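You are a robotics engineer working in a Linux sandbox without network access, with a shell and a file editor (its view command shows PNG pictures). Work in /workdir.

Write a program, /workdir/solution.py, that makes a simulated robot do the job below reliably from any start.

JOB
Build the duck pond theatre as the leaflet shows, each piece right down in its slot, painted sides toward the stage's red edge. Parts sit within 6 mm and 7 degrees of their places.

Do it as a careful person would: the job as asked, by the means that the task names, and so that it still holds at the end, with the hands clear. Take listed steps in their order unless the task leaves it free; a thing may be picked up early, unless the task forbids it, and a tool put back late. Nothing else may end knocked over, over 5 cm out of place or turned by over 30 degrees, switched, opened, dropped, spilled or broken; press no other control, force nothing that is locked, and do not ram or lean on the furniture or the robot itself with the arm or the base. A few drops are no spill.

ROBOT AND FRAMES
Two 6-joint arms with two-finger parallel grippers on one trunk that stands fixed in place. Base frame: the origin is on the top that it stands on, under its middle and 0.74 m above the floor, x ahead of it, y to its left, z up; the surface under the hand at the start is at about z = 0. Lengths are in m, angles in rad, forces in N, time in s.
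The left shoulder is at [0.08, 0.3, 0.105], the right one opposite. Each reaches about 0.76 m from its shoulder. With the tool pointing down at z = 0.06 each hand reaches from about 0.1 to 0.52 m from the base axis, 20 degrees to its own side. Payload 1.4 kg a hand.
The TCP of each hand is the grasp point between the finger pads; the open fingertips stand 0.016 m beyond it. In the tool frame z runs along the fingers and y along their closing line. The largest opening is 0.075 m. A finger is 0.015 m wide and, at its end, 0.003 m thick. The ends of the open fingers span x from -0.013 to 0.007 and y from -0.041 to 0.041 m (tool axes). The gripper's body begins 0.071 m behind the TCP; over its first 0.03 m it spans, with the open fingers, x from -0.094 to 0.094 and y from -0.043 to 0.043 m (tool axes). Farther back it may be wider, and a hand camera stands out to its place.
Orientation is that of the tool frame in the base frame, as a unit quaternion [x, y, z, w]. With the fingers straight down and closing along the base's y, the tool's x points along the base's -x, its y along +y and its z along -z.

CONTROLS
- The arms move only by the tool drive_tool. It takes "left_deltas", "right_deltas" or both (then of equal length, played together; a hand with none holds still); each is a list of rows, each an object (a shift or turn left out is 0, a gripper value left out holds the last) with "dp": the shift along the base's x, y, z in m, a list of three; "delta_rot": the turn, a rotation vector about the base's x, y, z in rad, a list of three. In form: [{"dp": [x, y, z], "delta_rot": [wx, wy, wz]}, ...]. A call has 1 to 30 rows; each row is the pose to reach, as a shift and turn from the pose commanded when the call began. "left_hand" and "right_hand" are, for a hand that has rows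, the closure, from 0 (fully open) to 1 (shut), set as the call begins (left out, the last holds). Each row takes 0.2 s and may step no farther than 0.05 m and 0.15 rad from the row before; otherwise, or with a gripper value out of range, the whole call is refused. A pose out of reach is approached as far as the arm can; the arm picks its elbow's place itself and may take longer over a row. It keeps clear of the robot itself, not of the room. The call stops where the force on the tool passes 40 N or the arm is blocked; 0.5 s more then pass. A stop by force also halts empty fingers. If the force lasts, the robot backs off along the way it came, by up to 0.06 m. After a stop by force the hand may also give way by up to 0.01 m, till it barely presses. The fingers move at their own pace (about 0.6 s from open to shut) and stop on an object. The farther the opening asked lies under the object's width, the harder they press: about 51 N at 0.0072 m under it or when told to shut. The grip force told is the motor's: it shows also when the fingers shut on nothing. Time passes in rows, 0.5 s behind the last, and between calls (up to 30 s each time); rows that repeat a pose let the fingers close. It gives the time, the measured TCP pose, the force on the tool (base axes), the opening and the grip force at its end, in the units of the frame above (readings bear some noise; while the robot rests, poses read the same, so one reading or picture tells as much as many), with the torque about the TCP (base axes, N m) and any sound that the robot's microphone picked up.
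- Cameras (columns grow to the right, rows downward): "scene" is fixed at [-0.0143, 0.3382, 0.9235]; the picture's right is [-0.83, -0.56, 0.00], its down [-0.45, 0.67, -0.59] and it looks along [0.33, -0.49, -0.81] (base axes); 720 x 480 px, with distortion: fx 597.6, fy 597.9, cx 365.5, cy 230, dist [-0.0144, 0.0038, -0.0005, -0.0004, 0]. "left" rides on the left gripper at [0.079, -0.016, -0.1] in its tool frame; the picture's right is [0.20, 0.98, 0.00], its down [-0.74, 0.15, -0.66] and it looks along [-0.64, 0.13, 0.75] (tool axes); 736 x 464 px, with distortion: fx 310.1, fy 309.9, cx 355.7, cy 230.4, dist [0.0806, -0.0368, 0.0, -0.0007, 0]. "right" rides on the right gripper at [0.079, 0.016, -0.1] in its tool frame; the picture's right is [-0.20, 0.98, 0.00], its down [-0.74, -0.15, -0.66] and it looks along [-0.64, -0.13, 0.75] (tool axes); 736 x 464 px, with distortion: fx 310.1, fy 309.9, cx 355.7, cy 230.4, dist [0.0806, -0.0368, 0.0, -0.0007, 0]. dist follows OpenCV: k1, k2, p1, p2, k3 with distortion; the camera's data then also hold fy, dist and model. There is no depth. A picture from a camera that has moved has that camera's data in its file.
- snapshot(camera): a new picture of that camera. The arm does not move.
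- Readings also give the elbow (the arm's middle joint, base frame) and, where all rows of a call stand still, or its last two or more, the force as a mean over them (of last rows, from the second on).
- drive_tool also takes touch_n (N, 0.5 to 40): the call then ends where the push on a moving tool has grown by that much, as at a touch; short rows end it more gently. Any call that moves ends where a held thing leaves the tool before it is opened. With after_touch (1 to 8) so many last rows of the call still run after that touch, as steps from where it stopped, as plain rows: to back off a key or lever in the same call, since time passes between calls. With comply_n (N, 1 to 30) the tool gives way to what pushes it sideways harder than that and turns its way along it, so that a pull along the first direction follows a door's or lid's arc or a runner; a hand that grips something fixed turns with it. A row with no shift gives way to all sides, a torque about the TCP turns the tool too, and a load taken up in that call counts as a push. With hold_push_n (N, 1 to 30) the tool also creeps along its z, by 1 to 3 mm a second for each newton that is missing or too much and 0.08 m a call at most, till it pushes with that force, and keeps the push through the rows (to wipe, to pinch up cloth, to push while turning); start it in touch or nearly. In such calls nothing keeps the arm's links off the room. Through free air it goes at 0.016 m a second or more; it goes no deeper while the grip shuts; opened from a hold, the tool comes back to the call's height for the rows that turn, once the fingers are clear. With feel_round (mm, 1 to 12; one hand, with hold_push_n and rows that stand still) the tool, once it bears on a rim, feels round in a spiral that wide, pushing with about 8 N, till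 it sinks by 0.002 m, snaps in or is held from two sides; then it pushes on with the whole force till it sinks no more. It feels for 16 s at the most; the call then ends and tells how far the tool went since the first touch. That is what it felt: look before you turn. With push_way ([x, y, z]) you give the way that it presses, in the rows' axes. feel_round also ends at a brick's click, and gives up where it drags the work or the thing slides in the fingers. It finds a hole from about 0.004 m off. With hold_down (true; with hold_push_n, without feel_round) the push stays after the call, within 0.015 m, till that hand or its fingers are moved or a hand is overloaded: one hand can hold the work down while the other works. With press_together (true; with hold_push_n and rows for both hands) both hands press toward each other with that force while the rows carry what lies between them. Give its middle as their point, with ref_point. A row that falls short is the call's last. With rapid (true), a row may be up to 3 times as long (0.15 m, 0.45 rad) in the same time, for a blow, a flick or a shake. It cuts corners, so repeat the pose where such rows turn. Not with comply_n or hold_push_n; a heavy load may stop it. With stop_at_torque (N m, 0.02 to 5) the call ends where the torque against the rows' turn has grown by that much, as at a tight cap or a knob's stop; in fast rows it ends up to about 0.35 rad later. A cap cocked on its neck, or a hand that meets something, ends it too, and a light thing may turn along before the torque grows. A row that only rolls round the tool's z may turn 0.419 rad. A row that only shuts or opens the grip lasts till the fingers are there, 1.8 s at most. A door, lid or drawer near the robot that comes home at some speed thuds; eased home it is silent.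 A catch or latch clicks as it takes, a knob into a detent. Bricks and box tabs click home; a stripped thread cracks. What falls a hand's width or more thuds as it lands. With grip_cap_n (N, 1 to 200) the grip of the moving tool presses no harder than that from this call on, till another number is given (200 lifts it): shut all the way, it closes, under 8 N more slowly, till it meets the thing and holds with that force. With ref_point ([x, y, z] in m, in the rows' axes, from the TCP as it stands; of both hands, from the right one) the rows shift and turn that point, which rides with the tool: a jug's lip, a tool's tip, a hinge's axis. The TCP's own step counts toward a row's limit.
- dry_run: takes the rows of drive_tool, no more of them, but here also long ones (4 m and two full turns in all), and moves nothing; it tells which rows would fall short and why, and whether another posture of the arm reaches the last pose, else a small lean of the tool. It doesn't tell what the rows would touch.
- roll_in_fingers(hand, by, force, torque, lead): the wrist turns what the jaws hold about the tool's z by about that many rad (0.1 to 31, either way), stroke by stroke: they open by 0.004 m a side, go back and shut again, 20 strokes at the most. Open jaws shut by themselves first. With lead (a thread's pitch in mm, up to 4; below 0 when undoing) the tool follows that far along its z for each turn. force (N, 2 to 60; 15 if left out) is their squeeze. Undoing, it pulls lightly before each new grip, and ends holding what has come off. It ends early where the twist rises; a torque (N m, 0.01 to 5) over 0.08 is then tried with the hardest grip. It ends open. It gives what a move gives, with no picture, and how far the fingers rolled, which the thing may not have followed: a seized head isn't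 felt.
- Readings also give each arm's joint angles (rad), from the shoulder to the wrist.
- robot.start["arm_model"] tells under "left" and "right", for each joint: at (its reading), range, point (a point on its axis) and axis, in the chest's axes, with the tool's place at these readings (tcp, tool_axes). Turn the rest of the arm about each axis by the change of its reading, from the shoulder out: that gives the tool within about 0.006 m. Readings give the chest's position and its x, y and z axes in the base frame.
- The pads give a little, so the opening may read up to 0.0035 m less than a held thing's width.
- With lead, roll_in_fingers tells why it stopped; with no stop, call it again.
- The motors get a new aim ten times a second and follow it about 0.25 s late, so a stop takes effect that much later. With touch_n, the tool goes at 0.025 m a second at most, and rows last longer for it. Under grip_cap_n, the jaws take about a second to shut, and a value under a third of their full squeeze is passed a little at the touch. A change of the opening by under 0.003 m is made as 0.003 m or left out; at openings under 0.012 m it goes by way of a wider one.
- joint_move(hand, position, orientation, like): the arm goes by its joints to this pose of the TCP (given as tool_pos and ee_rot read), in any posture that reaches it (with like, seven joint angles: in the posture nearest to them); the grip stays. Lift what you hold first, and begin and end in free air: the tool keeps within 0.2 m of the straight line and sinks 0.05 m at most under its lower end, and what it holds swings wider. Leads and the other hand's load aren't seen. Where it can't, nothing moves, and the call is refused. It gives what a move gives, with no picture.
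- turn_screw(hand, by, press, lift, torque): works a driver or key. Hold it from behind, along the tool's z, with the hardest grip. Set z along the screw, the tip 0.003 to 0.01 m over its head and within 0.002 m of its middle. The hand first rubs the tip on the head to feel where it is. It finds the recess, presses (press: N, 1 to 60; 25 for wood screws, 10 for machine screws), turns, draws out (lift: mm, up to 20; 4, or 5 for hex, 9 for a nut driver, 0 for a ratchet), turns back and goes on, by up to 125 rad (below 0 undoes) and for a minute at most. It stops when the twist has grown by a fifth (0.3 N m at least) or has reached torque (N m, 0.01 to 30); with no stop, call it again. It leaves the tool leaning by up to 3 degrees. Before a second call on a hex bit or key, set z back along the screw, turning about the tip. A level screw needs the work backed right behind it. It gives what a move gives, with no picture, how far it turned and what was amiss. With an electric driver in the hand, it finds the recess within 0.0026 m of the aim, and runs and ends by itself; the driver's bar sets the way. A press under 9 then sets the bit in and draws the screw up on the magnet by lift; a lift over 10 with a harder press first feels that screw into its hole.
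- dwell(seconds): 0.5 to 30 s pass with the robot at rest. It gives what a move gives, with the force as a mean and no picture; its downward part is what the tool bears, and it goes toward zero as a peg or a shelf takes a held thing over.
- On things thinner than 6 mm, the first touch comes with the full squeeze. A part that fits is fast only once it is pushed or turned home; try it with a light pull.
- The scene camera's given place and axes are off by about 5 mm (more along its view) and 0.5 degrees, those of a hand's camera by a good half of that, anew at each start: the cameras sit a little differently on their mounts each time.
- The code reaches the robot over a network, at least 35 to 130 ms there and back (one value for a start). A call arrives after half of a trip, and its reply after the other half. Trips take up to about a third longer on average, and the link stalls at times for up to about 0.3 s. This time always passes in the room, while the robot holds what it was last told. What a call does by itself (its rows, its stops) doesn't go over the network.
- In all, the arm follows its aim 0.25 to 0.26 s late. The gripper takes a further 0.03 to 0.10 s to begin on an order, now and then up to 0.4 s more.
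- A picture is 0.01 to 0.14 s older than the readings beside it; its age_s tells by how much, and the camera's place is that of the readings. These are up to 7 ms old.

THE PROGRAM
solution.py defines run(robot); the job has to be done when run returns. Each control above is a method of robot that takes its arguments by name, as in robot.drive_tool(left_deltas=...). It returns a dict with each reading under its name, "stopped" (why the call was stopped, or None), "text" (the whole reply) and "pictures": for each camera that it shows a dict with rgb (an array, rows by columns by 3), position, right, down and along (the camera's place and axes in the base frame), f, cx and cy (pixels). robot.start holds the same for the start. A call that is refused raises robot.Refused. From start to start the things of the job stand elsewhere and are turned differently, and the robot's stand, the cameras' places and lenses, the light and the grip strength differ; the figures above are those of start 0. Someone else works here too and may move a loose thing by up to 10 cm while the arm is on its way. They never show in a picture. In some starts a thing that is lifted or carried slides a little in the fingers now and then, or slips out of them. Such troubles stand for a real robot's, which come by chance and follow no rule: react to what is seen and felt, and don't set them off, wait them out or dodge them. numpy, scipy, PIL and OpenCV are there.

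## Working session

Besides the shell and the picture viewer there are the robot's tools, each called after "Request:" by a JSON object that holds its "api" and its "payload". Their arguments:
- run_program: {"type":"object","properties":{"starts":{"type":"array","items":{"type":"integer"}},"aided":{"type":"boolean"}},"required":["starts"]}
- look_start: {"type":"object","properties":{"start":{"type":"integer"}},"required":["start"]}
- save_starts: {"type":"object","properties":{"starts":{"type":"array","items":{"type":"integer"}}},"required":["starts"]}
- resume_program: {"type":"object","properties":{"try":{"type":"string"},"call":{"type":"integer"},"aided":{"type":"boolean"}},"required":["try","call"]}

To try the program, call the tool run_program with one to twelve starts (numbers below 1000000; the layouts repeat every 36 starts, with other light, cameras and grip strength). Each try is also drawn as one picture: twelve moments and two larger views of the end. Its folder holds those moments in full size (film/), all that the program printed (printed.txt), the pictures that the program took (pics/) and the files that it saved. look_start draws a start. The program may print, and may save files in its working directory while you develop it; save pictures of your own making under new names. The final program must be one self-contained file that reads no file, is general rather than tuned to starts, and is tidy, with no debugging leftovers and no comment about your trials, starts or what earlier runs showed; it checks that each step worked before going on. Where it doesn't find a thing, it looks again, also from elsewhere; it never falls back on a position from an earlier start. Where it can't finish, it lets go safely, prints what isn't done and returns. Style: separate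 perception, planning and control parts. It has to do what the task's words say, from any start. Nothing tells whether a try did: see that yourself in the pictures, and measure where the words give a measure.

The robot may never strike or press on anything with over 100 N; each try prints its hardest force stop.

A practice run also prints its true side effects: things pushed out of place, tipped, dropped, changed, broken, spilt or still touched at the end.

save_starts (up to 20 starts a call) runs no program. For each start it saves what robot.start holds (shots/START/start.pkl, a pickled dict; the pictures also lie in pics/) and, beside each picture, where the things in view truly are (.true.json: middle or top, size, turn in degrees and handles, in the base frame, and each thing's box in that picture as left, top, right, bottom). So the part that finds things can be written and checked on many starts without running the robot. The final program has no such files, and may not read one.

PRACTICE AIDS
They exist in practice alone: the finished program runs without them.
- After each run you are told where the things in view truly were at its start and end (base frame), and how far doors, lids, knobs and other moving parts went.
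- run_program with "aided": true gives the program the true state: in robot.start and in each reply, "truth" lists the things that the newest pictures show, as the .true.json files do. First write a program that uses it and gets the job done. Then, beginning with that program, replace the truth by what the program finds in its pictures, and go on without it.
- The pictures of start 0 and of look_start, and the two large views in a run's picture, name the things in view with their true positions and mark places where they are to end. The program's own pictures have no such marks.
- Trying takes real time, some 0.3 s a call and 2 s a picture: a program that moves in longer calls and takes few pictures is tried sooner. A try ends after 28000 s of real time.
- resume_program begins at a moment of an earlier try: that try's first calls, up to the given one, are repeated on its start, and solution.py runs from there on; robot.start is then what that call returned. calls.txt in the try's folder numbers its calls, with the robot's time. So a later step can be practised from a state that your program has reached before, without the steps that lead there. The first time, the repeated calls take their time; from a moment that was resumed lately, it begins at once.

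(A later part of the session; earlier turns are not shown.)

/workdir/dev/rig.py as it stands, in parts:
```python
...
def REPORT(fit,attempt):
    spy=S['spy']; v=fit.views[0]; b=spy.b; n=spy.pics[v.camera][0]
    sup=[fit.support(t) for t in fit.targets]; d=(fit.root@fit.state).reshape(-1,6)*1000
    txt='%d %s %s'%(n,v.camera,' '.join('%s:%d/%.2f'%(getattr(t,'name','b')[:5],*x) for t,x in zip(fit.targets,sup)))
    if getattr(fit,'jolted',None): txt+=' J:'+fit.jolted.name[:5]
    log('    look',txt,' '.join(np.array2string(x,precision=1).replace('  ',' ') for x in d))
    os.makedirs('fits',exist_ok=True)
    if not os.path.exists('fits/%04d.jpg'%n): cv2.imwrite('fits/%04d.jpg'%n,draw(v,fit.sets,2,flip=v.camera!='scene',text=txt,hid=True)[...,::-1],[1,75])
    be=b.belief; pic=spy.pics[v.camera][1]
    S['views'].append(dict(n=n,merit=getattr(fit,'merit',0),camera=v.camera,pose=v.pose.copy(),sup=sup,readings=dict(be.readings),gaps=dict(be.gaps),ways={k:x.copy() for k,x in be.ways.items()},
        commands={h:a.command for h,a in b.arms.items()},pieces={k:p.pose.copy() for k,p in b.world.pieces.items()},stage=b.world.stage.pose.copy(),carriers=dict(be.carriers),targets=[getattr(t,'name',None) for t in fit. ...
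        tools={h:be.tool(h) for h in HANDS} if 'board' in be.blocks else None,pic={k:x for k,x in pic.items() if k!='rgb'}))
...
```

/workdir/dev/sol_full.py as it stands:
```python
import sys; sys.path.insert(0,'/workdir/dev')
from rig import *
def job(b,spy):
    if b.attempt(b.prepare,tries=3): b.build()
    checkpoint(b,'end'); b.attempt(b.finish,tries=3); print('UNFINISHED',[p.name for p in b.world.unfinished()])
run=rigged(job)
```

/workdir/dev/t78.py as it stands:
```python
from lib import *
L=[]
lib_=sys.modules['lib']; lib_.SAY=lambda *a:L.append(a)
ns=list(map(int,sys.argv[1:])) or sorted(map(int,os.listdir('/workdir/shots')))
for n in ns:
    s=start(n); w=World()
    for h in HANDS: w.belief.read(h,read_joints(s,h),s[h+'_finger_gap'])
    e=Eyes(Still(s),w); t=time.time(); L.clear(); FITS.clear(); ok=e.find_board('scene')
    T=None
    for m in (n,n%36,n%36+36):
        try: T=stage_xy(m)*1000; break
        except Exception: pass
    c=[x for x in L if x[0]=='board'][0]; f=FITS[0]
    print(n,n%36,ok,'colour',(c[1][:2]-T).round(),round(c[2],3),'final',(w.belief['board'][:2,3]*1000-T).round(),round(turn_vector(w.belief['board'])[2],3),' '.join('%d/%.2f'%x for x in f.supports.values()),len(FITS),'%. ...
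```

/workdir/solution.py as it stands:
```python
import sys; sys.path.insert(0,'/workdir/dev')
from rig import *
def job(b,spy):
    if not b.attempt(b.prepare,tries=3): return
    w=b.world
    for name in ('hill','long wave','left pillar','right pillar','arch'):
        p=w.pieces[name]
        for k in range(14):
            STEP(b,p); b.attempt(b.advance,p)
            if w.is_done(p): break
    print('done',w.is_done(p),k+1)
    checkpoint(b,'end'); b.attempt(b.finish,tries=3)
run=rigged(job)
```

```bash
cd /workdir; cat src/p7_plan.py
```

```text
# ======================================================================================
# Planning
# ======================================================================================


def other(hand):
    return HANDS[hand == "left"]


def nearest(bodies, centres, radii, horizon=0.04):
    """For each set of balls the least distance to the bodies, up to the horizon."""
    points, radii = centres.reshape(-1, 3).T.copy(), np.broadcast_to(radii, centres.shape[:-1]).ravel()
    least = np.full(len(radii), horizon)

    def near(local, low, high, chosen):
        return np.maximum(low[:, None] - local, local - high[:, None]).max(0) - radii[chosen] < least[chosen]

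    for body in bodies:
        local = body.pose[:3, :3].T @ (points - body.pose[:3, 3:])
        some = np.flatnonzero(near(local, body.shape.low, body.shape.high, np.s_[:]))
        for solid, box in zip(body.shape.solids, body.shape.boxes) if len(some) else ():
            few = some[near(local.take(some, 1), *box, some)]
            if len(few):
                least[few] = np.minimum(least[few], solid.distance(local.take(few, 1).T) - radii[few])
    return least.reshape(centres.shape[:-1]).min(-1)


def between(first, first_radii, second, second_radii):
    """The least distance between two sets of balls, or between those of each pair in two stacks of sets."""
    if first.ndim == 3:
        pairs = zip(first, np.broadcast_to(second, (len(first), *second.shape[-2:])))
        return np.array([between(a, first_radii, b, second_radii) for a, b in pairs])
    return ((cdist(first, second) - second_radii).min(1) - first_radii).min()


class Space:
    """The room that one arm has, with a certain gap between its fingers and perhaps a piece between them."""
    LEAST_MARGIN = 0.045

    def __init__(self, world, hand, gap, held=None, grip=None, without=(), extra=(), alone=False):
        self.world, self.hand, self.chain, self.gap, self.stand = world, hand, CHAINS[hand], gap, world.belief.stand(hand)
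        self.bodies = [*extra] + [body for body in world.obstacles() if body is not held and body not in without]
        self.load = None if held is None else carry(grip, held.shape.points[held.shape.rank < 0.12])
        self.errors = world.belief.joint_errors(hand, world.belief.readings[hand], np.zeros(6))
        self.rivals = []
        if not alone:
            self.beside(world.belief.joints(other(hand)))

    def beside(self, q, gap=None):
        """Keeps clear of the other arm at these joint angles, in truth and as the robot reckons it."""
        self.rivals.append((self.world.arm_balls(other(self.hand), q, gap), self.world.read_balls(other(self.hand), q, gap)))
        return self

    def near_seat(self, piece, play=SLOT_PLAY):
        self.bodies = [self.world.giving_way(body, piece, play) for body in self.bodies]
        return self

    def balls(self, q):
        return carry(self.stand, self.chain.balls(q, self.gap))

    def solve(self, tool):
        return self.chain.solve(inverse(self.stand) @ tool)

    def tool(self, q):
        return self.stand @ self.chain.tool(q)

    def margin(self, q):
        return np.minimum(self.chain.margin(q), self.chain.margin(q - self.errors))

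    def clearance(self, q):
        """For a stack of joint angles; where a joint is too near its limit there is none."""
        reached = self.margin(q) > self.LEAST_MARGIN
        result, q = np.full(len(q), -1.0), q[reached]
        if len(q):
            centres, radii = self.balls(q), self.chain.radii
            if self.load is not None:
                centres = np.concatenate([carry(self.tool(q), self.load), centres], 1)
                radii = np.r_[np.full(len(self.load), MM), radii]
            least = nearest(self.bodies, centres[:, :-5], radii[:-5])
            least = np.minimum(least, 2 * (between(centres[:, :-15], radii[:-15], centres[:, -9:], radii[-9:]) - 0.012))
            for true, read in self.rivals:
                apart = between(centres, radii, true, self.chain.berth)
                near = apart < 0.08
                reckoned = between(self.world.read_balls(self.hand, q[near], self.gap), self.chain.radii, read, self.chain.berth)
                least[near] = np.min([least[near], apart[near], reckoned - 0.003], 0)
            result[reached] = least
        return result

    def line(self, tool, shift, step=0.004):
        """Joint angles along a straight shift of the tool."""
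        count = int(np.ceil(np.linalg.norm(shift) / step))
        return self.solve(shifted(tool, np.linspace(0, 1, count + 1)[:, None] * shift))

    def depth(self, tool):
        """How far the tool can sink before it touches, up to 0.015 m."""
        return MM * np.cumprod(self.clearance(self.line(tool, -0.015 * UP, MM)) > 0).sum()

    def way_out(self, tool):
        """The best straight shift in the plane of the pads that takes the fingers clear, and the clearance on it."""
        best = (-np.inf, None, -1)
        for angle in np.radians([0, 20, -20, 40, -40, 65, -65, 90, -90]):
            way = tool[:3, :3] @ (np.sin(angle), 0, -np.cos(angle))
            clearances = self.clearance(self.line(tool, 0.1 * way, 0.005))
            for end in range(3, len(clearances)):
                least = clearances[:end + 1].min()
                if clearances[end] > 0.0105 and least > -0.002:
                    score = min(least, 0.004) * 1000 - 0.4 * abs(angle) - 0.08 * end + 70 * min(clearances[end], 0.018)
                    best = max(best, (score, 0.005 * end * way, least), key=lambda option: option[0])
        return best[1:]


class Router:
    """Finds paths in joint space that keep more room the farther they are from their ends."""
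    ROOM = 0.018
    WEIGHTS = np.array([0.45, 0.45, 0.35, 0.26, 0.2, 0.12])

    def __init__(self, space, start, goal, rng):
        self.space, self.rng, self.ends = space, rng, np.array([start, goal])
        space.LEAST_MARGIN = min(space.LEAST_MARGIN, space.margin(self.ends).min() - 0.005)
        self.at_ends = np.maximum(space.clearance(self.ends), (-0.03, -0.004))

    def length(self, step):
        return np.linalg.norm(step * self.WEIGHTS, axis=-1)

    def free(self, a, b):
        q = np.linspace(a, b, int(self.length(b - a) / 0.006) + 2)
        needed = np.minimum(self.room, (self.at_ends - 0.0015 + 0.12 * self.length(q[:, None] - self.ends)).min(1))
        return all((self.space.clearance(q[part]) >= needed[part]).all() for part in (np.s_[3::6], np.s_[:]))

    def route(self):
        for self.room in (self.ROOM, self.ROOM / 2):
            path = list(self.ends) if self.free(*self.ends) else self._grown()
            if path:
                return self._shortened(path)
        return None

    def _roomier(self, q):
        """A short step from these joint angles that gains room and height."""
        way, best = np.zeros(6), []
        for length, scatter in ((0.006, 1), (0.012, 0.3), (0.025, 0.2), (0.04, 0.12)):
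            ways = unit(way + scatter * self.rng.normal(size=(60, 6)))
            nodes = q + length * ways / self.WEIGHTS
            gains = self.space.clearance(nodes) + 0.1 * self.space.tool(nodes)[:, 2, 3] + 0.04 * np.minimum(self.space.margin(nodes), 0.3)
            order = np.argsort(-gains)
            way, best = unit(ways[order[:4]].mean(0)), [nodes[order[0]]] + best
        return next((node for node in best if self.free(q, node)), q)

    def _grown(self):
        """Grows two trees from the ends till they meet: first out of the narrows, then at random."""
        chain = self.space.chain
        low, high = np.maximum(self.ends.min(0) - 0.8, chain.LOW), np.minimum(self.ends.max(0) + 0.8, chain.HIGH)
        trees = [[[end]] for end in self.ends]
        for attempt in range(700):
            grown, opposite = trees[attempt % 2], trees[1 - attempt % 2]
            if attempt < 10 or self.rng.random() < 0.05:
                branch = grown[-1] if attempt < 10 else grown[self.rng.integers(len(grown))]
                node = self._roomier(branch[-1])
            else:
                aim = self.rng.uniform(low, high)
                branch = min(grown, key=lambda path: self.length(path[-1] - aim))
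                node = branch[-1] + (aim - branch[-1]) * min(1, self.rng.uniform(0.04, 0.16) / self.length(aim - branch[-1]))
            if self.free(branch[-1], node):
                grown.append(branch + [node])
                meeting = min(opposite, key=lambda path: self.length(path[-1] - node))
                if self.free(node, meeting[-1]):
                    path = grown[-1] + meeting[::-1]
                    return path[::-1] if attempt % 2 else path
        return None

    def _shortened(self, path):
        kept, here = [path[0]], 0
        while here < len(path) - 1:
            here = next(k for k in range(len(path) - 1, here, -1) if k == here + 1 or self.free(path[here], path[k]))
            kept.append(path[here])
        return kept


class Grasp:
    """A hand, the tool's pose in the frame of the piece that it takes, and the piece's width there. If it takes
    the piece from the other hand, the offer is that arm's joint angles."""
    OPENING, RELEASE = 0.010, 0.005

    def __init__(self, hand, tool, width, opening=OPENING):
        self.hand, self.tool, self.width, self.open_gap, self.offer = hand, tool, width, width + opening, None
        self.by_faces = abs(tool[0, 1]) > 0.7

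    @property
    def plane(self):
        """A point and the normal of the plane that lies midway between the pinched sides of the piece."""
        return (np.zeros(3), np.eye(3)[0]) if self.by_faces else (carry(self.tool, FINGERTIP), unit(self.tool[:3, 1] * (0, 1, 1)))

    def aim(self, place, planned):
        """The tool's pose for a piece that is found a little off the planned place. Fingers that go for its edges
        need not turn with it."""
        return pose((place @ self.tool)[:3, 3], ((place if self.by_faces else planned) @ self.tool)[:3, :3])


def thickness(piece):
    return piece.shape.handle.high[2] - piece.shape.handle.low[2]


Pinches = collections.namedtuple("Pinches", "tools marks width")


def face_pinches(piece):
    """Poses of the tool that pinch the piece by its faces, with a mark for how well each holds it."""
    solid = piece.shape.handle
    step = np.clip((solid.high - solid.low)[:2] / 12, 0.003, 0.011)
    middle = (solid.high + solid.low) / 2
    offsets = [np.arange(-int(h / s), int(h / s) + 1) * s for h, s in zip((solid.high - solid.low)[:2] / 2, step)]
    spots = np.array([(middle[2], middle[0] + y, middle[1] + z) for y in offsets[0] for z in offsets[1]])
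    tools, marks = [], []
    for side, tilt in itertools.product((1, -1), np.radians(np.arange(-170, 181, 10))):
        axes = about(0, tilt) @ np.array([[0, side, 0], [side, 0, 0], [0, 0, -1]])
        frames = pose(spots - axes @ PINCH, axes)
        cover = (solid.distance(carry(frames, PAD)) < -0.0008).mean(1)
        roots = carry(frames, [(x, 0, -0.055) for x in np.linspace(-0.09, 0.005, 12)])
        kept = (cover > 0.45) & (piece.shape.distance(roots).min(1) > 0)
        mark = 4 * np.minimum(cover, 0.85) - 14 * np.abs(spots[:, 1]) - 3 * spots[:, 2] - 0.3 * min(tilt ** 2, 2)
        tools.append(frames[kept])
        marks.append(mark[kept])
    return Pinches(np.concatenate(tools), np.concatenate(marks), thickness(piece))


def askew(pinches):
    """The same pinches with the fingers leaning toward either face, which a loose piece follows as they shut."""
    leans = pose(PINCH, about(0, np.array([-0.25, -0.12, 0.12, 0.25]))) @ pose(-PINCH)
    return Pinches(np.concatenate([pinches.tools @ lean for lean in leans]), (pinches.marks - [[1], [0], [0], [1]]).ravel(), pinches.width)


def edge_pinches(piece, rng, count=130):
    """Sets of poses in which the fingertips pinch a lying piece from above by two opposite edges."""
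    solid, down = piece.shape.solids[0], np.array([-np.sign(piece.pose[2, 0]), 0, 0])
    depth = solid.high[2] - solid.low[2]
    rim = np.insert(solid.outline, 0, solid.low[2] + depth / 2, 1)
    points, ways, _ = sampled(zip(rim, np.roll(rim, -1, 0)), 0.003)
    spans, normals = points - points[:, None], np.cross(ways, (1, 0, 0))
    widths, facing = np.linalg.norm(spans, axis=2), (unit(spans) * normals).sum(2)
    facing = np.minimum(facing, facing.T)
    pairs = np.argwhere((facing > 0.93) & (widths > 0.01) & (widths < 0.06))
    flips, skews, tilts, reaches = np.array(list(itertools.product(
        (0, np.pi), np.linspace(-0.3, 0.3, 7), np.linspace(-0.8, 0.8, 9), np.array([0.2, 0.5, 0.75]) * depth))).T
    for first, second in rng.permutation(pairs)[:count]:
        middle, across, width = (points[first] + points[second]) / 2, unit(spans[first, second]), widths[first, second]
        axes = np.c_[np.cross(across, down), across, down] @ about(2, flips) @ about(0, skews) @ about(1, tilts)
        tips = middle + np.outer(reaches - depth / 2 - 0.005 * np.abs(np.sin(tilts)), down)
        bites = reaches - width / 2 * np.abs(skews)
        marks = 100 * facing[first, second] - 120 * abs(middle[1]) + 600 * np.minimum(bites, 0.008) - 6 * np.abs(skews) - 3 * np.abs(tilts)
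        yield Pinches(pose(tips - axes @ FINGERTIP, axes)[bites > 0.002], marks[bites > 0.002], width)


class Station:
    """Where a hand takes a piece, or leaves it in its seat, with a mark for how well each grasp suits that."""

    def __init__(self, world, piece, hand, pinches, room, play, at_seat):
        rise, (tools, _, width) = piece.part.gate + 0.005, pinches
        places = [world.goal(piece) @ piece.part.way_in(h) if at_seat else shifted(piece.pose, h * UP) for h in (0, rise)]
        self.tools, self.room, self.exits = places[0] @ tools, room, {}
        gap = width + (Grasp.RELEASE if at_seat else Grasp.OPENING)
        self.open = Space(world, hand, gap, without=[piece], alone=True)
        shut = Space(world, hand, width, without=[piece], alone=True)
        if at_seat:
            self.open.near_seat(piece, play), shut.near_seat(piece, play)
        low, high = (shut.solve(place @ tools) for place in places)
        margins = np.minimum(shut.margin(low), shut.margin(high))
        self.marks = np.full(len(tools), -np.inf)
        self.open.LEAST_MARGIN = shut.LEAST_MARGIN = 0.03 + 12 * room
        reached = np.flatnonzero(margins > shut.LEAST_MARGIN)
        for batch in np.array_split(reached, len(reached) // 200 + 1) if len(reached) else ():
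            least = self.open.clearance(low[batch])
            batch, least = batch[least > room], least[least > room]
            least = np.minimum(least, shut.clearance(high[batch]))
            self.marks[batch] = np.where(least > room, 7 * np.minimum(margins[batch], 0.2) + 400 * np.minimum(least, 0.005), -np.inf)
        self.open.bodies.append(Body(piece.shape, places[0]))

    def has_exit(self, index):
        if index not in self.exits:
            out, least = self.open.way_out(self.tools[index])
            self.exits[index] = out is not None and least > min(self.room - 0.001, 0.001)
        return self.exits[index]


def can_set_in(world, piece):
    """Whether the hand that holds the piece can bring it to its seat as it is held now."""
    held = Pinches(inverse(world.belief[piece.name])[None], 0, thickness(piece))
    return world.is_pinched(piece) and np.isfinite(Station(world, piece, world.holder(piece), held, -0.0015, SLOT_PLAY, True).marks[0])


def find_offer(world, piece, give, take, rng):
    """Joint angles at which one hand holds the piece out for the other, or None."""
    grasps, radii, berth = (give, take), CHAINS[give.hand].radii, CHAINS[give.hand].berth
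    giver = Space(world, give.hand, give.open_gap, piece, inverse(give.tool), alone=True)
    taker = Space(world, take.hand, take.open_gap, without=[piece], alone=True)
    spots = carry(world.trunk.pose, rng.uniform((0.15, -0.2, 0.18), (0.45, 0.2, 0.45), (6000, 3)))
    frames = pose(spots, Rotation.from_quat(rng.normal(size=(len(spots), 4))).as_matrix())
    for _ in range(4):
        margins = np.min([space.margin(space.solve(frames @ grasp.tool @ pose((0, 0, back))))
                          for space, grasp in zip((giver, taker), grasps) for back in (0, -0.05)], 0)
        order = np.argsort(frames[:, 2, 3] - 2 * np.minimum(margins, 0.25))[:60]
        frames, margins = frames[order[margins[order] > 0]], margins[order[margins[order] > 0]]
        if len(frames) == 0:
            return None
        q = giver.solve(frames @ give.tool), taker.solve(frames @ take.tool)
        read = [world.read_balls(grasp.hand, angles, grasp.open_gap) for grasp, angles in zip(grasps, q)]
        room = np.min([giver.clearance(q[0]) - 0.022, taker.clearance(q[1]) - 0.022, 0.1 * margins,
                       between(giver.balls(q[0]), radii, taker.balls(q[1]), berth), between(read[0], radii, read[1], berth)], 0)
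        best = np.argsort(-room)[:15]
        for k in best[room[best] > 0.008][:2]:
            sides = [Space(world, grasp.hand, grasp.open_gap, without=[piece], extra=[Body(piece.shape, frames[k])],
                           alone=True).beside(rival[k], max(give.open_gap, take.open_gap)) for grasp, rival in zip(grasps, q[::-1])]
            if all(side.way_out(frames[k] @ grasp.tool)[1] > 0.002 for side, grasp in zip(sides, grasps)):
                return q[0][k]
        frames = np.repeat(frames[best], 100, 0)
        frames = pose(frames[:, :3, 3] + rng.normal(0, 0.03, (len(frames), 3)),
                      Rotation.from_rotvec(rng.normal(0, 0.2, (len(frames), 3))).as_matrix() @ frames[:, :3, :3])
    return None


def rooms_between(firsts, seconds):
    """For each pair of grasps from the two lists, about how far apart the hands are while both hold the piece."""
    chain = CHAINS[firsts[0].hand]
    few = np.r_[0:len(chain.hand):5, -9:-5]
    a, b = (np.array([carry(g.tool, CHAINS[g.hand].hand_balls(g.open_gap)[few]) for g in grasps]) for grasps in (firsts, seconds))
    radii = chain.hand[few, 3]
    gaps = (cdist(balls, b.reshape(-1, 3)).reshape(len(few), len(b), -1) - radii[:, None, None] for balls in a)
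    return np.array([(gap.min(0) - radii).min(1) for gap in gaps]) - 0.01


class GraspPlanner:
    """Finds the shortest chain of grasps, from hand to hand, that takes a piece to its seat."""

    def __init__(self, world, piece, rng, room, play):
        self.world, self.piece, self.rng, self.holder = world, piece, rng, world.holder(piece)
        self.faces = face_pinches(piece)
        self.station = functools.partial(Station, world, piece, room=room, play=play)
        self.goals = {hand: self.station(hand, self.faces, at_seat=True) for hand in HANDS}

    def direct(self):
        """A grasp that serves from where the piece stands to its seat."""
        starts = {hand: self.station(hand, self.faces, at_seat=False) for hand in HANDS if not self.holder}
        options = [(self.faces.marks[k] + both[k], hand, k) for hand in starts
                   for both in [np.minimum(starts[hand].marks, self.goals[hand].marks)] for k in np.flatnonzero(np.isfinite(both))]
        for _, hand, k in sorted(options, reverse=True)[:60]:
            if starts[hand].has_exit(k) and self.goals[hand].has_exit(k):
                return Grasp(hand, self.faces.tools[k], self.faces.width)
        return None

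    def indirect(self, *choices):
        """The next grasp of the best chain with one or two changes of hand. A piece that is not held yet
        is taken by one of these sets of pinches."""
        if self.holder:
            held = Grasp(self.holder, inverse(self.world.belief[self.piece.name]), self.world.belief.gaps[self.holder])
            held.mark, held.has_exit = 0, lambda: True
            firsts = {self.holder: [held]}
        else:
            firsts = {hand: [grasp for pinches in choices for grasp in
                             self._some(hand, pinches, self.station(hand, pinches, at_seat=False), 400 // len(choices))] for hand in HANDS}
        lasts = {hand: self._some(hand, self.faces, self.goals[hand], 80) for hand in HANDS}
        short = [chain for hand in firsts for chain in self._chains(firsts[hand], lasts[other(hand)])]
        long = (chain for hand in firsts for chain in self._chains(firsts[hand], self._some(other(hand), self.faces, None, 300), lasts[hand]))
        for chains in (short, long):
            chains = (grasps for _, grasps in sorted(chains, key=lambda chain: -chain[0]) if grasps[0].has_exit() and grasps[-1].has_exit())
            for grasps in itertools.islice(chains, 15):
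                offers = (find_offer(self.world, self.piece, *pair, self.rng) for pair in zip(grasps, grasps[1:]))
                grasps[1].offer = next(offers)
                if grasps[1].offer is not None and all(offer is not None for offer in offers):
                    return grasps[1] if self.holder else grasps[0]
        return None

    def _some(self, hand, pinches, station, count):
        """A varied choice among the pinches that suit a station, or among all."""
        marks, grasps = pinches.marks + (station.marks if station else 0), []
        for k in np.argsort(-marks - 1.5 * self.rng.gumbel(size=len(marks)))[:min(count, np.isfinite(marks).sum())]:
            grasps.append(Grasp(hand, pinches.tools[k], pinches.width))
            grasps[-1].mark, grasps[-1].has_exit = marks[k], functools.partial(Station.has_exit, station, k)
        return grasps

    def _chains(self, firsts, seconds, thirds=None):
        """For each second grasp, a first and perhaps a third that go well with it, and the chain's mark."""
        sides = [firsts] if thirds is None else [firsts, thirds]
        if not seconds or not all(sides):
            return []
        marks, partners = np.array([grasp.mark for grasp in seconds]), []
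        for side in sides:
            rooms = rooms_between(seconds, side)
            fits = np.where(rooms > 0.005, 150 * np.minimum(rooms, 0.035), -np.inf) + [grasp.mark for grasp in side]
            fits = fits + 0.4 * self.rng.gumbel(size=fits.shape)
            marks = marks + fits.max(1)
            partners.append([side[k] for k in fits.argmax(1)])
        return [(mark, (first, second, *third)) for mark, second, first, *third in zip(marks, seconds, *partners) if np.isfinite(mark)]


def choose_grasp(world, piece, rng):
    """The next grasp on the piece's way: roomy rather than tight, by one hand rather than by two, and square
    on its faces rather than askew or by its edges."""
    planners = []
    for room, play in ((0.0025, 0), (0.001, SLOT_PLAY / 3), (0.0005, 0.8 * SLOT_PLAY)):
        planners.append(GraspPlanner(world, piece, rng, room, play))
        if grasp := planners[-1].direct():
            return grasp
    faces = planners[0].faces
    for choices in [[faces]] + world.is_loose(piece) * [[askew(faces)], list(edge_pinches(piece, rng))]:
        if grasp := planners[0].indirect(*choices) or planners[2].indirect(*choices):
            return grasp
    return None


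def bites_well(world, piece, grasp):
    """Whether both fingers get half way down the edges of a lying piece before one stands on something."""
    tool, space = piece.pose @ grasp.tool, Space(world, grasp.hand, grasp.open_gap, without=[piece], alone=True)
    tips = carry(shifted(tool, -space.depth(tool) * UP), FINGERTIP + np.outer((1, -1), (0, grasp.width / 2, 0)))
    return (carry(inverse(piece.pose), tips)[:, 0] * piece.pose[2, 0] < 0).all()


def choose_shove(world, piece, rng):
    """For a piece that lies beside a step: open fingers over its edges, and the least shift along their closing line
    after which they sink well deeper. None if there is no such."""
    options = []
    for (tools, marks, width), hand in itertools.product(list(edge_pinches(piece, rng)), HANDS):
        tools = shifted(tools, 0.004 * piece.pose[2, :3])
        station = Station(world, piece, hand, Pinches(tools, marks, width), 0.0005, 0, False)
        marks = 0.15 * marks + station.marks + 2 * np.abs(tools[:, 0, 2]) + rng.gumbel(size=len(marks)) / 2
        options += [(marks[k], station, k, Grasp(hand, tools[k], width)) for k in np.flatnonzero(np.isfinite(marks))]
    for _, station, k, grasp in sorted(options, key=lambda option: -option[0])[:400]:
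        tool, space = station.tools[k], Space(world, grasp.hand, grasp.open_gap, without=[piece], alone=True)
        for way in np.outer((1, -1), unit(tool[:3, 1] * (1, 1, 0))):
            depths = np.array([space.depth(shifted(tool, step * way)) for step in np.arange(0, 0.025, 0.003)])
            for step in np.flatnonzero(depths[:-3] > depths[0] + 0.005)[:1]:
                if depths[:step + 4].all() and station.has_exit(k):
                    return grasp, 0.003 * step * way
    return None


def choose_drag(world, piece, grasp):
    """A piece that is lifted by its edges far from its middle swings down. This tells the shift that brings its middle
    toward where the fingers have room, or None if there is no need or no way."""
    tool, space = piece.pose @ grasp.tool, Space(world, grasp.hand, grasp.open_gap, without=[piece], alone=True)
    shift = (carry(tool, FINGERTIP) - piece.middle) * (1, 1, 0)
    free = np.minimum.accumulate(space.clearance(space.line(shifted(tool, 0.002 * UP), shift))) > 0
    return free.mean() * shift if free.mean() > 0.3 and np.linalg.norm(shift) > 0.05 else None


def choose_steadying(world, piece):
    """A grasp whose wide open fingers go round the top of a leaning piece and close where it would stand upright."""
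    (tools, _, width), opening = face_pinches(piece), 0.028
    heights = carry(tools, PINCH[None])[:, 0, 2]
    places = world.leaning(piece, 0) @ tools[heights > heights.max() - 0.02]
    options = []
    for hand in HANDS:
        space = Space(world, hand, width + opening, alone=True)
        q = space.solve(places)
        free = Space(world, hand, width + opening, without=[piece], alone=True).clearance(q)
        marks = 7 * np.minimum(space.margin(q), 0.2) + 100 * np.minimum(free, 0.015) - 5 * np.abs(places[:, 1, 3])
        options += [(marks[k], space, places[k]) for k in np.flatnonzero((free > 0.005) & (space.clearance(q) > 0.001))]
    for _, space, tool in sorted(options, key=lambda option: -option[0])[:40]:
        if space.way_out(tool)[1] > 0.001:
            return Grasp(space.hand, inverse(piece.pose) @ tool, width, opening)
    return None


def choose_rest(space, rng):
    """A pose of the tool at which its load and it are as low as can be, 0.02 m over a bare part of the table."""
    tools = space.tool(rng.uniform(space.chain.LOW, space.chain.HIGH, (20000, 6)))
    points = carry(tools, np.r_[space.load[::8], space.chain.hand_balls(space.gap)[::8]])
    tools = shifted(tools, np.outer(0.025 - points[..., 2].min(1), UP))
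    heights = carry(tools, space.load[::8])[..., 2].mean(1)
    order = np.argsort(heights)
    order = order[(space.margin(space.solve(tools[order])) > 0.15) & (np.abs(tools[order, :2, 3]) < (0.25, 0.5)).all(1)][:600]
    free = order[space.clearance(space.solve(tools[order])) > 0.016]
    return tools[free[0]] if len(free) else None


def choose_view(world, space, hand, points, facing, rng, distance=0.15, room=0.02):
    """Joint angles from which the hand's camera sees the points best: from the side they face, and from no
    nearer than the distance."""
    chain, mount, target, here = space.chain, world.belief[hand, "mount"], points.mean(0), world.belief.joints(hand)
    scene, rival = world.bodies(), world.arm_balls(other(hand))

    def framed(local):
        slopes = local[..., :2] / np.maximum(local[..., 2:], 1e-3)
        return np.minimum(1.05 - np.abs(slopes[..., 0]), np.minimum(slopes[..., 1] + 0.68, 0.6 * np.abs(slopes[..., 0]) - 0.05 - slopes[..., 1]))

    def share_seen(camera):
        eye = camera[:3, 3]
        lengths, rays = np.linalg.norm(points - eye, axis=1), unit(points - eye)
        seen = (trace(eye, rays, scene, 0.3 * MM)[0] > lengths - MM) & (framed(rays @ camera[:3, :3]) > 0)
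        along = np.clip((rival - eye) @ rays.T, 0, lengths)
        gaps = np.linalg.norm(eye + along[..., None] * rays - rival[:, None], axis=2)
        return (seen & (gaps > chain.radii[:, None]).all(0)).mean()

    q, best = rng.uniform(chain.LOW, chain.HIGH, (30000, 6)), []
    q[:, 0] = rng.uniform(-1.3, 1.7, len(q))
    for scatter in (0.25, 0.12, 0.06):
        cameras = space.tool(q) @ mount
        offsets = cameras[:, :3, 3] - target
        lengths = np.linalg.norm(offsets, axis=1)
        scores = np.log(np.maximum(offsets @ unit(np.asarray(facing, float)), 1e-3) / lengths) - np.abs(np.log(lengths / distance))
        scores += 4 * np.minimum(framed(carry(inverse(cameras), points[::len(points) // 7 + 1])), 0.2).mean(1)
        scores += 3 * np.minimum(np.sin(q[:, 4]), 0.6) - 0.06 * np.linalg.norm(q - here, axis=1)
        order = np.flatnonzero((space.margin(q) > 0.08) & (cameras[:, 2, 3] > 0.05) & (offsets[:, 2] > 0.01))
        order = order[np.argsort(-scores[order])][:300]
        order = order[space.clearance(q[order]) > room][:25]
        best = sorted(best + [(scores[k] + 3 * share_seen(cameras[k]), q[k]) for k in order], key=lambda option: -option[0])[:5]
        if not best:
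            return None
        q = np.vstack([angles + rng.normal(0, scatter, (500, 6)) for _, angles in best])
    return best[0][1]
```

```bash
cd /workdir; sed -i "s/if getattr(fit,'jolted',None): txt+=' J:'+fit.jolted.name\[:5\]/if getattr(fit,'jolts',None): txt+=' J:'+','.join(t.name[:5] for t in fit.jolts)/" dev/rig.py; cp dev/sol_full.py solution.py; python3 -c "import sys; sys.path.insert(0,'dev'); import lib"; (python3 dev/fake.py 0 > /tmp/f.txt 2>&1 & python3 dev/t78.py > /tmp/g.txt 2>&1; wait); tail -5 /tmp/f.txt; cat /tmp/g.txt | cut -c1-150
```

```text
UNFINISHED []
calls 518 real 126 in calls 1 cpu 123 MB 201
rows 4218
0 0 True colour [ 5. -3.] 0.0 final [ 7. -4.] 0.003 741/0.91 615/0.89 1 1.8s
1 1 True colour [  5. -16.] 0.0 final [ -1. -11.] -0.005 615/0.95 630/0.89 1 1.9s
2 2 True colour [ 8. -4.] -0.012 final [ 2. -2.] 0.002 783/0.97 687/0.87 1 1.9s
3 3 True colour [  5. -16.] 0.006 final [  4. -11.] 0.0 790/0.98 688/0.88 1 2.0s
4 4 True colour [  5. -16.] 0.006 final [-2. -3.] -0.004 538/0.96 636/0.87 1 1.9s
5 5 True colour [-3. -3.] -0.006 final [1. 3.] 0.001 666/0.94 617/0.88 1 2.0s
6 6 True colour [ 3. -1.] 0.0 final [1. 3.] 0.004 523/0.95 712/0.82 1 1.9s
7 7 True colour [-3. -1.] -0.008 final [-3. -6.] -0.004 639/0.98 623/0.92 1 1.7s
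8 8 True colour [4. 8.] 0.0 final [0. 9.] 0.004 730/0.94 649/0.90 1 2.1s
9 9 True colour [-6.  7.] -0.002 final [-8.  9.] -0.0 459/0.92 128/0.41 3 1.9s
10 10 True colour [ 5. -8.] 0.002 final [ 5. -4.] 0.002 805/0.93 683/0.86 1 1.8s
11 11 True colour [-15.  16.] 0.0 final [-12.  11.] 0.001 245/0.79 197/0.75 1 1.8s
12 12 True colour [2. 8.] 0.006 final [5. 2.] 0.007 595/0.98 642/0.87 1 1.8s
13 13 True colour [ -3. -10.] -0.008 final [-0. -7.] -0.005 813/0.96 668/0.84 1 1.8s
14 14 True colour [ 9. -3.] -0.008 final [5. 2.] 0.0 697/0.94 609/0.89 1 1.8s
15 15 True colour [5. 8.] 0.0 final [4. 4.] 0.003 791/0.89 625/0.89 1 1.9s
16 16 True colour [-3. -3.] -0.008 final [-2. -3.] -0.007 647/0.93 672/0.89 1 1.9s
19 19 True colour [28. -4.] 0.012 final [12.  4.] 0.016 758/0.97 697/0.92 1 1.9s
20 20 True colour [ 5. -3.] 0.0 final [ 2. -4.] 0.002 602/0.93 613/0.89 1 1.9s
21 21 True colour [ 8. -4.] -0.014 final [-1.  1.] -0.0 589/0.99 657/0.91 1 2.0s
22 22 True colour [15. -3.] 0.012 final [10. -3.] 0.007 785/0.95 656/0.87 1 2.1s
23 23 True colour [  3. -28.] 0.006 final [ -5. -13.] -0.005 566/0.96 642/0.93 1 2.1s
24 24 True colour [ 9. -4.] -0.008 final [ 3. -5.] -0.001 746/0.97 690/0.89 1 2.0s
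25 25 True colour [ 1. -2.] 0.012 final [ 3. -0.] 0.002 646/0.86 703/0.79 1 1.8s
26 26 True colour [-6.  7.] -0.026 final [-8. -2.] -0.006 338/0.85 132/0.77 1 2.0s
27 27 True colour [-3. -4.] -0.008 final [-3. -5.] -0.01 648/0.96 642/0.89 1 2.0s
28 28 True colour [ 5. -1.] 0.006 final [0. 2.] 0.005 695/0.98 649/0.90 1 2.0s
29 29 True colour [-6. -4.] -0.002 final [-8.  2.] -0.006 318/0.96 452/0.94 1 1.9s
30 30 True colour [-3.  2.] -0.008 final [-6. -0.] -0.003 452/0.94 246/0.97 1 1.9s
31 31 True colour [-4. -2.] -0.002 final [-3. -0.] -0.003 435/0.91 481/0.97 1 2.3s
32 32 True colour [ 5. -4.] 0.0 final [ 4. -1.] -0.005 761/0.88 604/0.91 1 2.2s
33 33 True colour [ -3. -16.] -0.008 final [-3. -8.] -0.006 740/0.94 679/0.87 1 2.1s
34 34 True colour [  4. -17.] 0.006 final [-4.  2.] -0.002 550/0.98 646/0.93 1 2.0s
35 35 True colour [-14.   1.] -0.002 final [-4.  1.] -0.005 790/0.98 701/0.86 1 2.0s
42 6 True colour [ 1. -2.] 0.012 final [ 3. -1.] 0.006 428/0.94 692/0.82 1 2.0s
51 15 True colour [-3.  8.] -0.008 final [-1.  5.] -0.003 849/0.92 661/0.89 1 2.2s
52 16 True colour [ 5. -3.] 0.0 final [-2. -0.] 0.0 795/0.93 693/0.85 1 2.3s
53 17 True colour [-4. -2.] 0.002 final [-5. -0.] 0.003 621/0.85 126/0.90 1 2.4s
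78 6 True colour [ 7. -8.] 0.006 final [-0.  3.] 0.004 484/0.97 682/0.85 1 2.3s
82 10 True colour [ 1. 10.] -0.014 final [4. 4.] -0.001 562/0.95 671/0.87 1 2.4s
87 15 True colour [-3. -4.] -0.008 final [-8.  1.] 0.001 571/0.98 665/0.93 1 2.1s
88 16 True colour [ -1. -16.] -0.006 final [ 1. -8.] -0.002 680/0.83 620/0.91 1 2.4s
226 10 True colour [11. -1.] -0.014 final [10. -0.] 0.0 409/0.87 96/0.20 4 2.7s
360006 6 True colour [3. 4.] -0.002 final [2. 7.] 0.007 714/0.92 657/0.87 1 2.5s
360010 10 True colour [ 4. -1.] 0.0 final [-3. -3.] -0.001 843/0.95 697/0.85 1 2.3s
360015 15 True colour [ 5. -4.] 0.0 final [ 0. -2.] -0.001 717/0.95 615/0.88 1 2.1s
360016 16 True colour [ 5. -3.] 0.0 final [2. 2.] 0.004 610/0.93 668/0.88 1 2.1s
500004 0 True colour [ 5. -4.] 0.0 final [-1.  5.] 0.002 586/0.98 649/0.88 1 2.1s
500005 1 True colour [ 20. -10.] -0.014 final [ 9. -5.] -0.001 535/0.94 524/0.99 1 2.2s
500006 2 True colour [  5. -16.] 0.0 final [ 3. -9.] 0.001 709/0.88 590/0.89 1 2.2s
500007 3 True colour [19. -4.] 0.0 final [12. -3.] 0.008 795/0.88 604/0.89 1 2.3s
500008 4 True colour [ 5. -4.] 0.0 final [ 3. -3.] 0.002 653/0.96 660/0.88 1 2.2s
500009 5 True colour [  9. -16.] -0.008 final [ 6. -8.] 0.001 569/0.93 598/0.90 1 2.0s
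500010 6 True colour [ 5. -1.] 0.012 final [1. 2.] 0.003 639/0.88 463/0.96 1 2.1s
500011 7 True colour [  5. -12.] 0.0 final [-1. -3.] 0.005 547/0.96 595/0.88 1 1.9s
500012 8 True colour [-4. -3.] -0.002 final [-1. -8.] -0.002 584/0.87 615/0.88 1 2.0s
500013 9 True colour [9. 7.] -0.008 final [8. 1.] 0.001 535/0.95 538/0.93 1 2.0s
500014 10 True colour [-7. 16.] -0.02 final [-5.  5.] 0.003 502/0.94 512/0.93 1 1.7s
500015 11 True colour [-4. -8.] -0.006 final [-3.  0.] 0.003 549/0.98 707/0.88 1 1.7s
500016 12 True colour [ 7. -3.] 0.0 final [6. 4.] 0.003 573/0.97 634/0.90 1 1.7s
500017 13 True colour [2. 2.] -0.028 final [-3.  2.] -0.012 606/0.91 628/0.89 1 1.7s
500018 14 True colour [-9. -4.] 0.012 final [-2. -2.] -0.0 542/0.97 629/0.87 1 1.7s
500019 15 True colour [ 5. -3.] 0.006 final [ 3. -1.] 0.003 613/0.98 661/0.86 1 1.7s
500020 16 True colour [5. 8.] 0.006 final [6. 4.] 0.007 800/0.94 694/0.86 1 1.7s
500023 19 True colour [ 5. -3.] 0.0 final [ 6. -0.] 0.006 609/0.94 609/0.90 1 1.7s
500024 20 True colour [9. 1.] -0.008 final [6. 2.] -0.003 395/0.95 181/0.96 1 1.6s
500025 21 True colour [1. 1.] 0.012 final [-1. -2.] -0.002 660/0.95 671/0.87 1 1.8s
500026 22 True colour [ 5. -4.] 0.006 final [ 4. -2.] -0.005 396/0.93 156/0.96 1 1.6s
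500027 23 True colour [-5. -3.] -0.014 final [-4. -2.] -0.003 633/0.91 635/0.87 1 1.8s
500028 24 True colour [2. 2.] 0.012 final [-5. -1.] -0.002 397/0.92 173/0.97 1 1.6s
500029 25 True colour [ 4. -2.] 0.0 final [ 4. -5.] 0.0 603/0.86 692/0.80 1 2.0s
500030 26 True colour [-8.  7.] -0.034 final [-10.  -2.] -0.008 341/0.81 71/0.70 1 1.9s
500033 29 True colour [ 5. -4.] 0.0 final [ 2. -4.] 0.0 573/0.98 633/0.89 1 2.0s
500034 30 True colour [ 5. -3.] 0.0 final [0. 1.] 0.006 667/0.91 600/0.90 1 2.1s
500035 31 True colour [ 1. 16.] -0.012 final [3. 8.] 0.004 252/0.85 193/0.69 1 2.0s
500046 6 True colour [ 5. -8.] 0.012 final [ 7. -1.] 0.008 545/0.88 696/0.81 1 2.0s
500048 8 True colour [-4. -3.] -0.014 final [-4. -3.] -0.006 542/0.98 644/0.93 1 2.0s
500050 10 True colour [13. -2.] 0.012 final [ 7. -4.] 0.008 497/0.89 655/0.89 1 2.0s
500051 11 True colour [-4. -8.] -0.002 final [-5. -3.] 0.003 475/0.96 511/0.96 1 2.0s
500066 26 True colour [5. 1.] 0.0 final [-1.  5.] 0.002 713/0.93 723/0.84 1 2.1s
500069 29 True colour [ 9. -4.] -0.012 final [ 7. -4.] 0.004 644/0.93 589/0.91 1 2.0s
500070 30 True colour [ 17. -16.] 0.022 final [11. -6.] 0.013 536/0.97 615/0.87 1 2.0s
500071 31 True colour [ 1. -7.] 0.012 final [ 4. -4.] 0.003 548/0.97 702/0.86 1 2.1s
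500082 6 True colour [ 5. -1.] 0.012 final [11.  1.] 0.008 512/0.97 707/0.85 1 2.0s
500086 10 True colour [  5. -13.] -0.02 final [ -1. -10.] -0.003 662/0.93 683/0.86 1 2.0s
500087 11 True colour [ -4. -13.] -0.006 final [ -4. -10.] -0.002 373/0.93 207/0.71 1 1.9s
500122 10 True colour [-4. -1.] -0.002 final [-4.  2.] 0.001 661/0.96 714/0.85 1 2.0s
```

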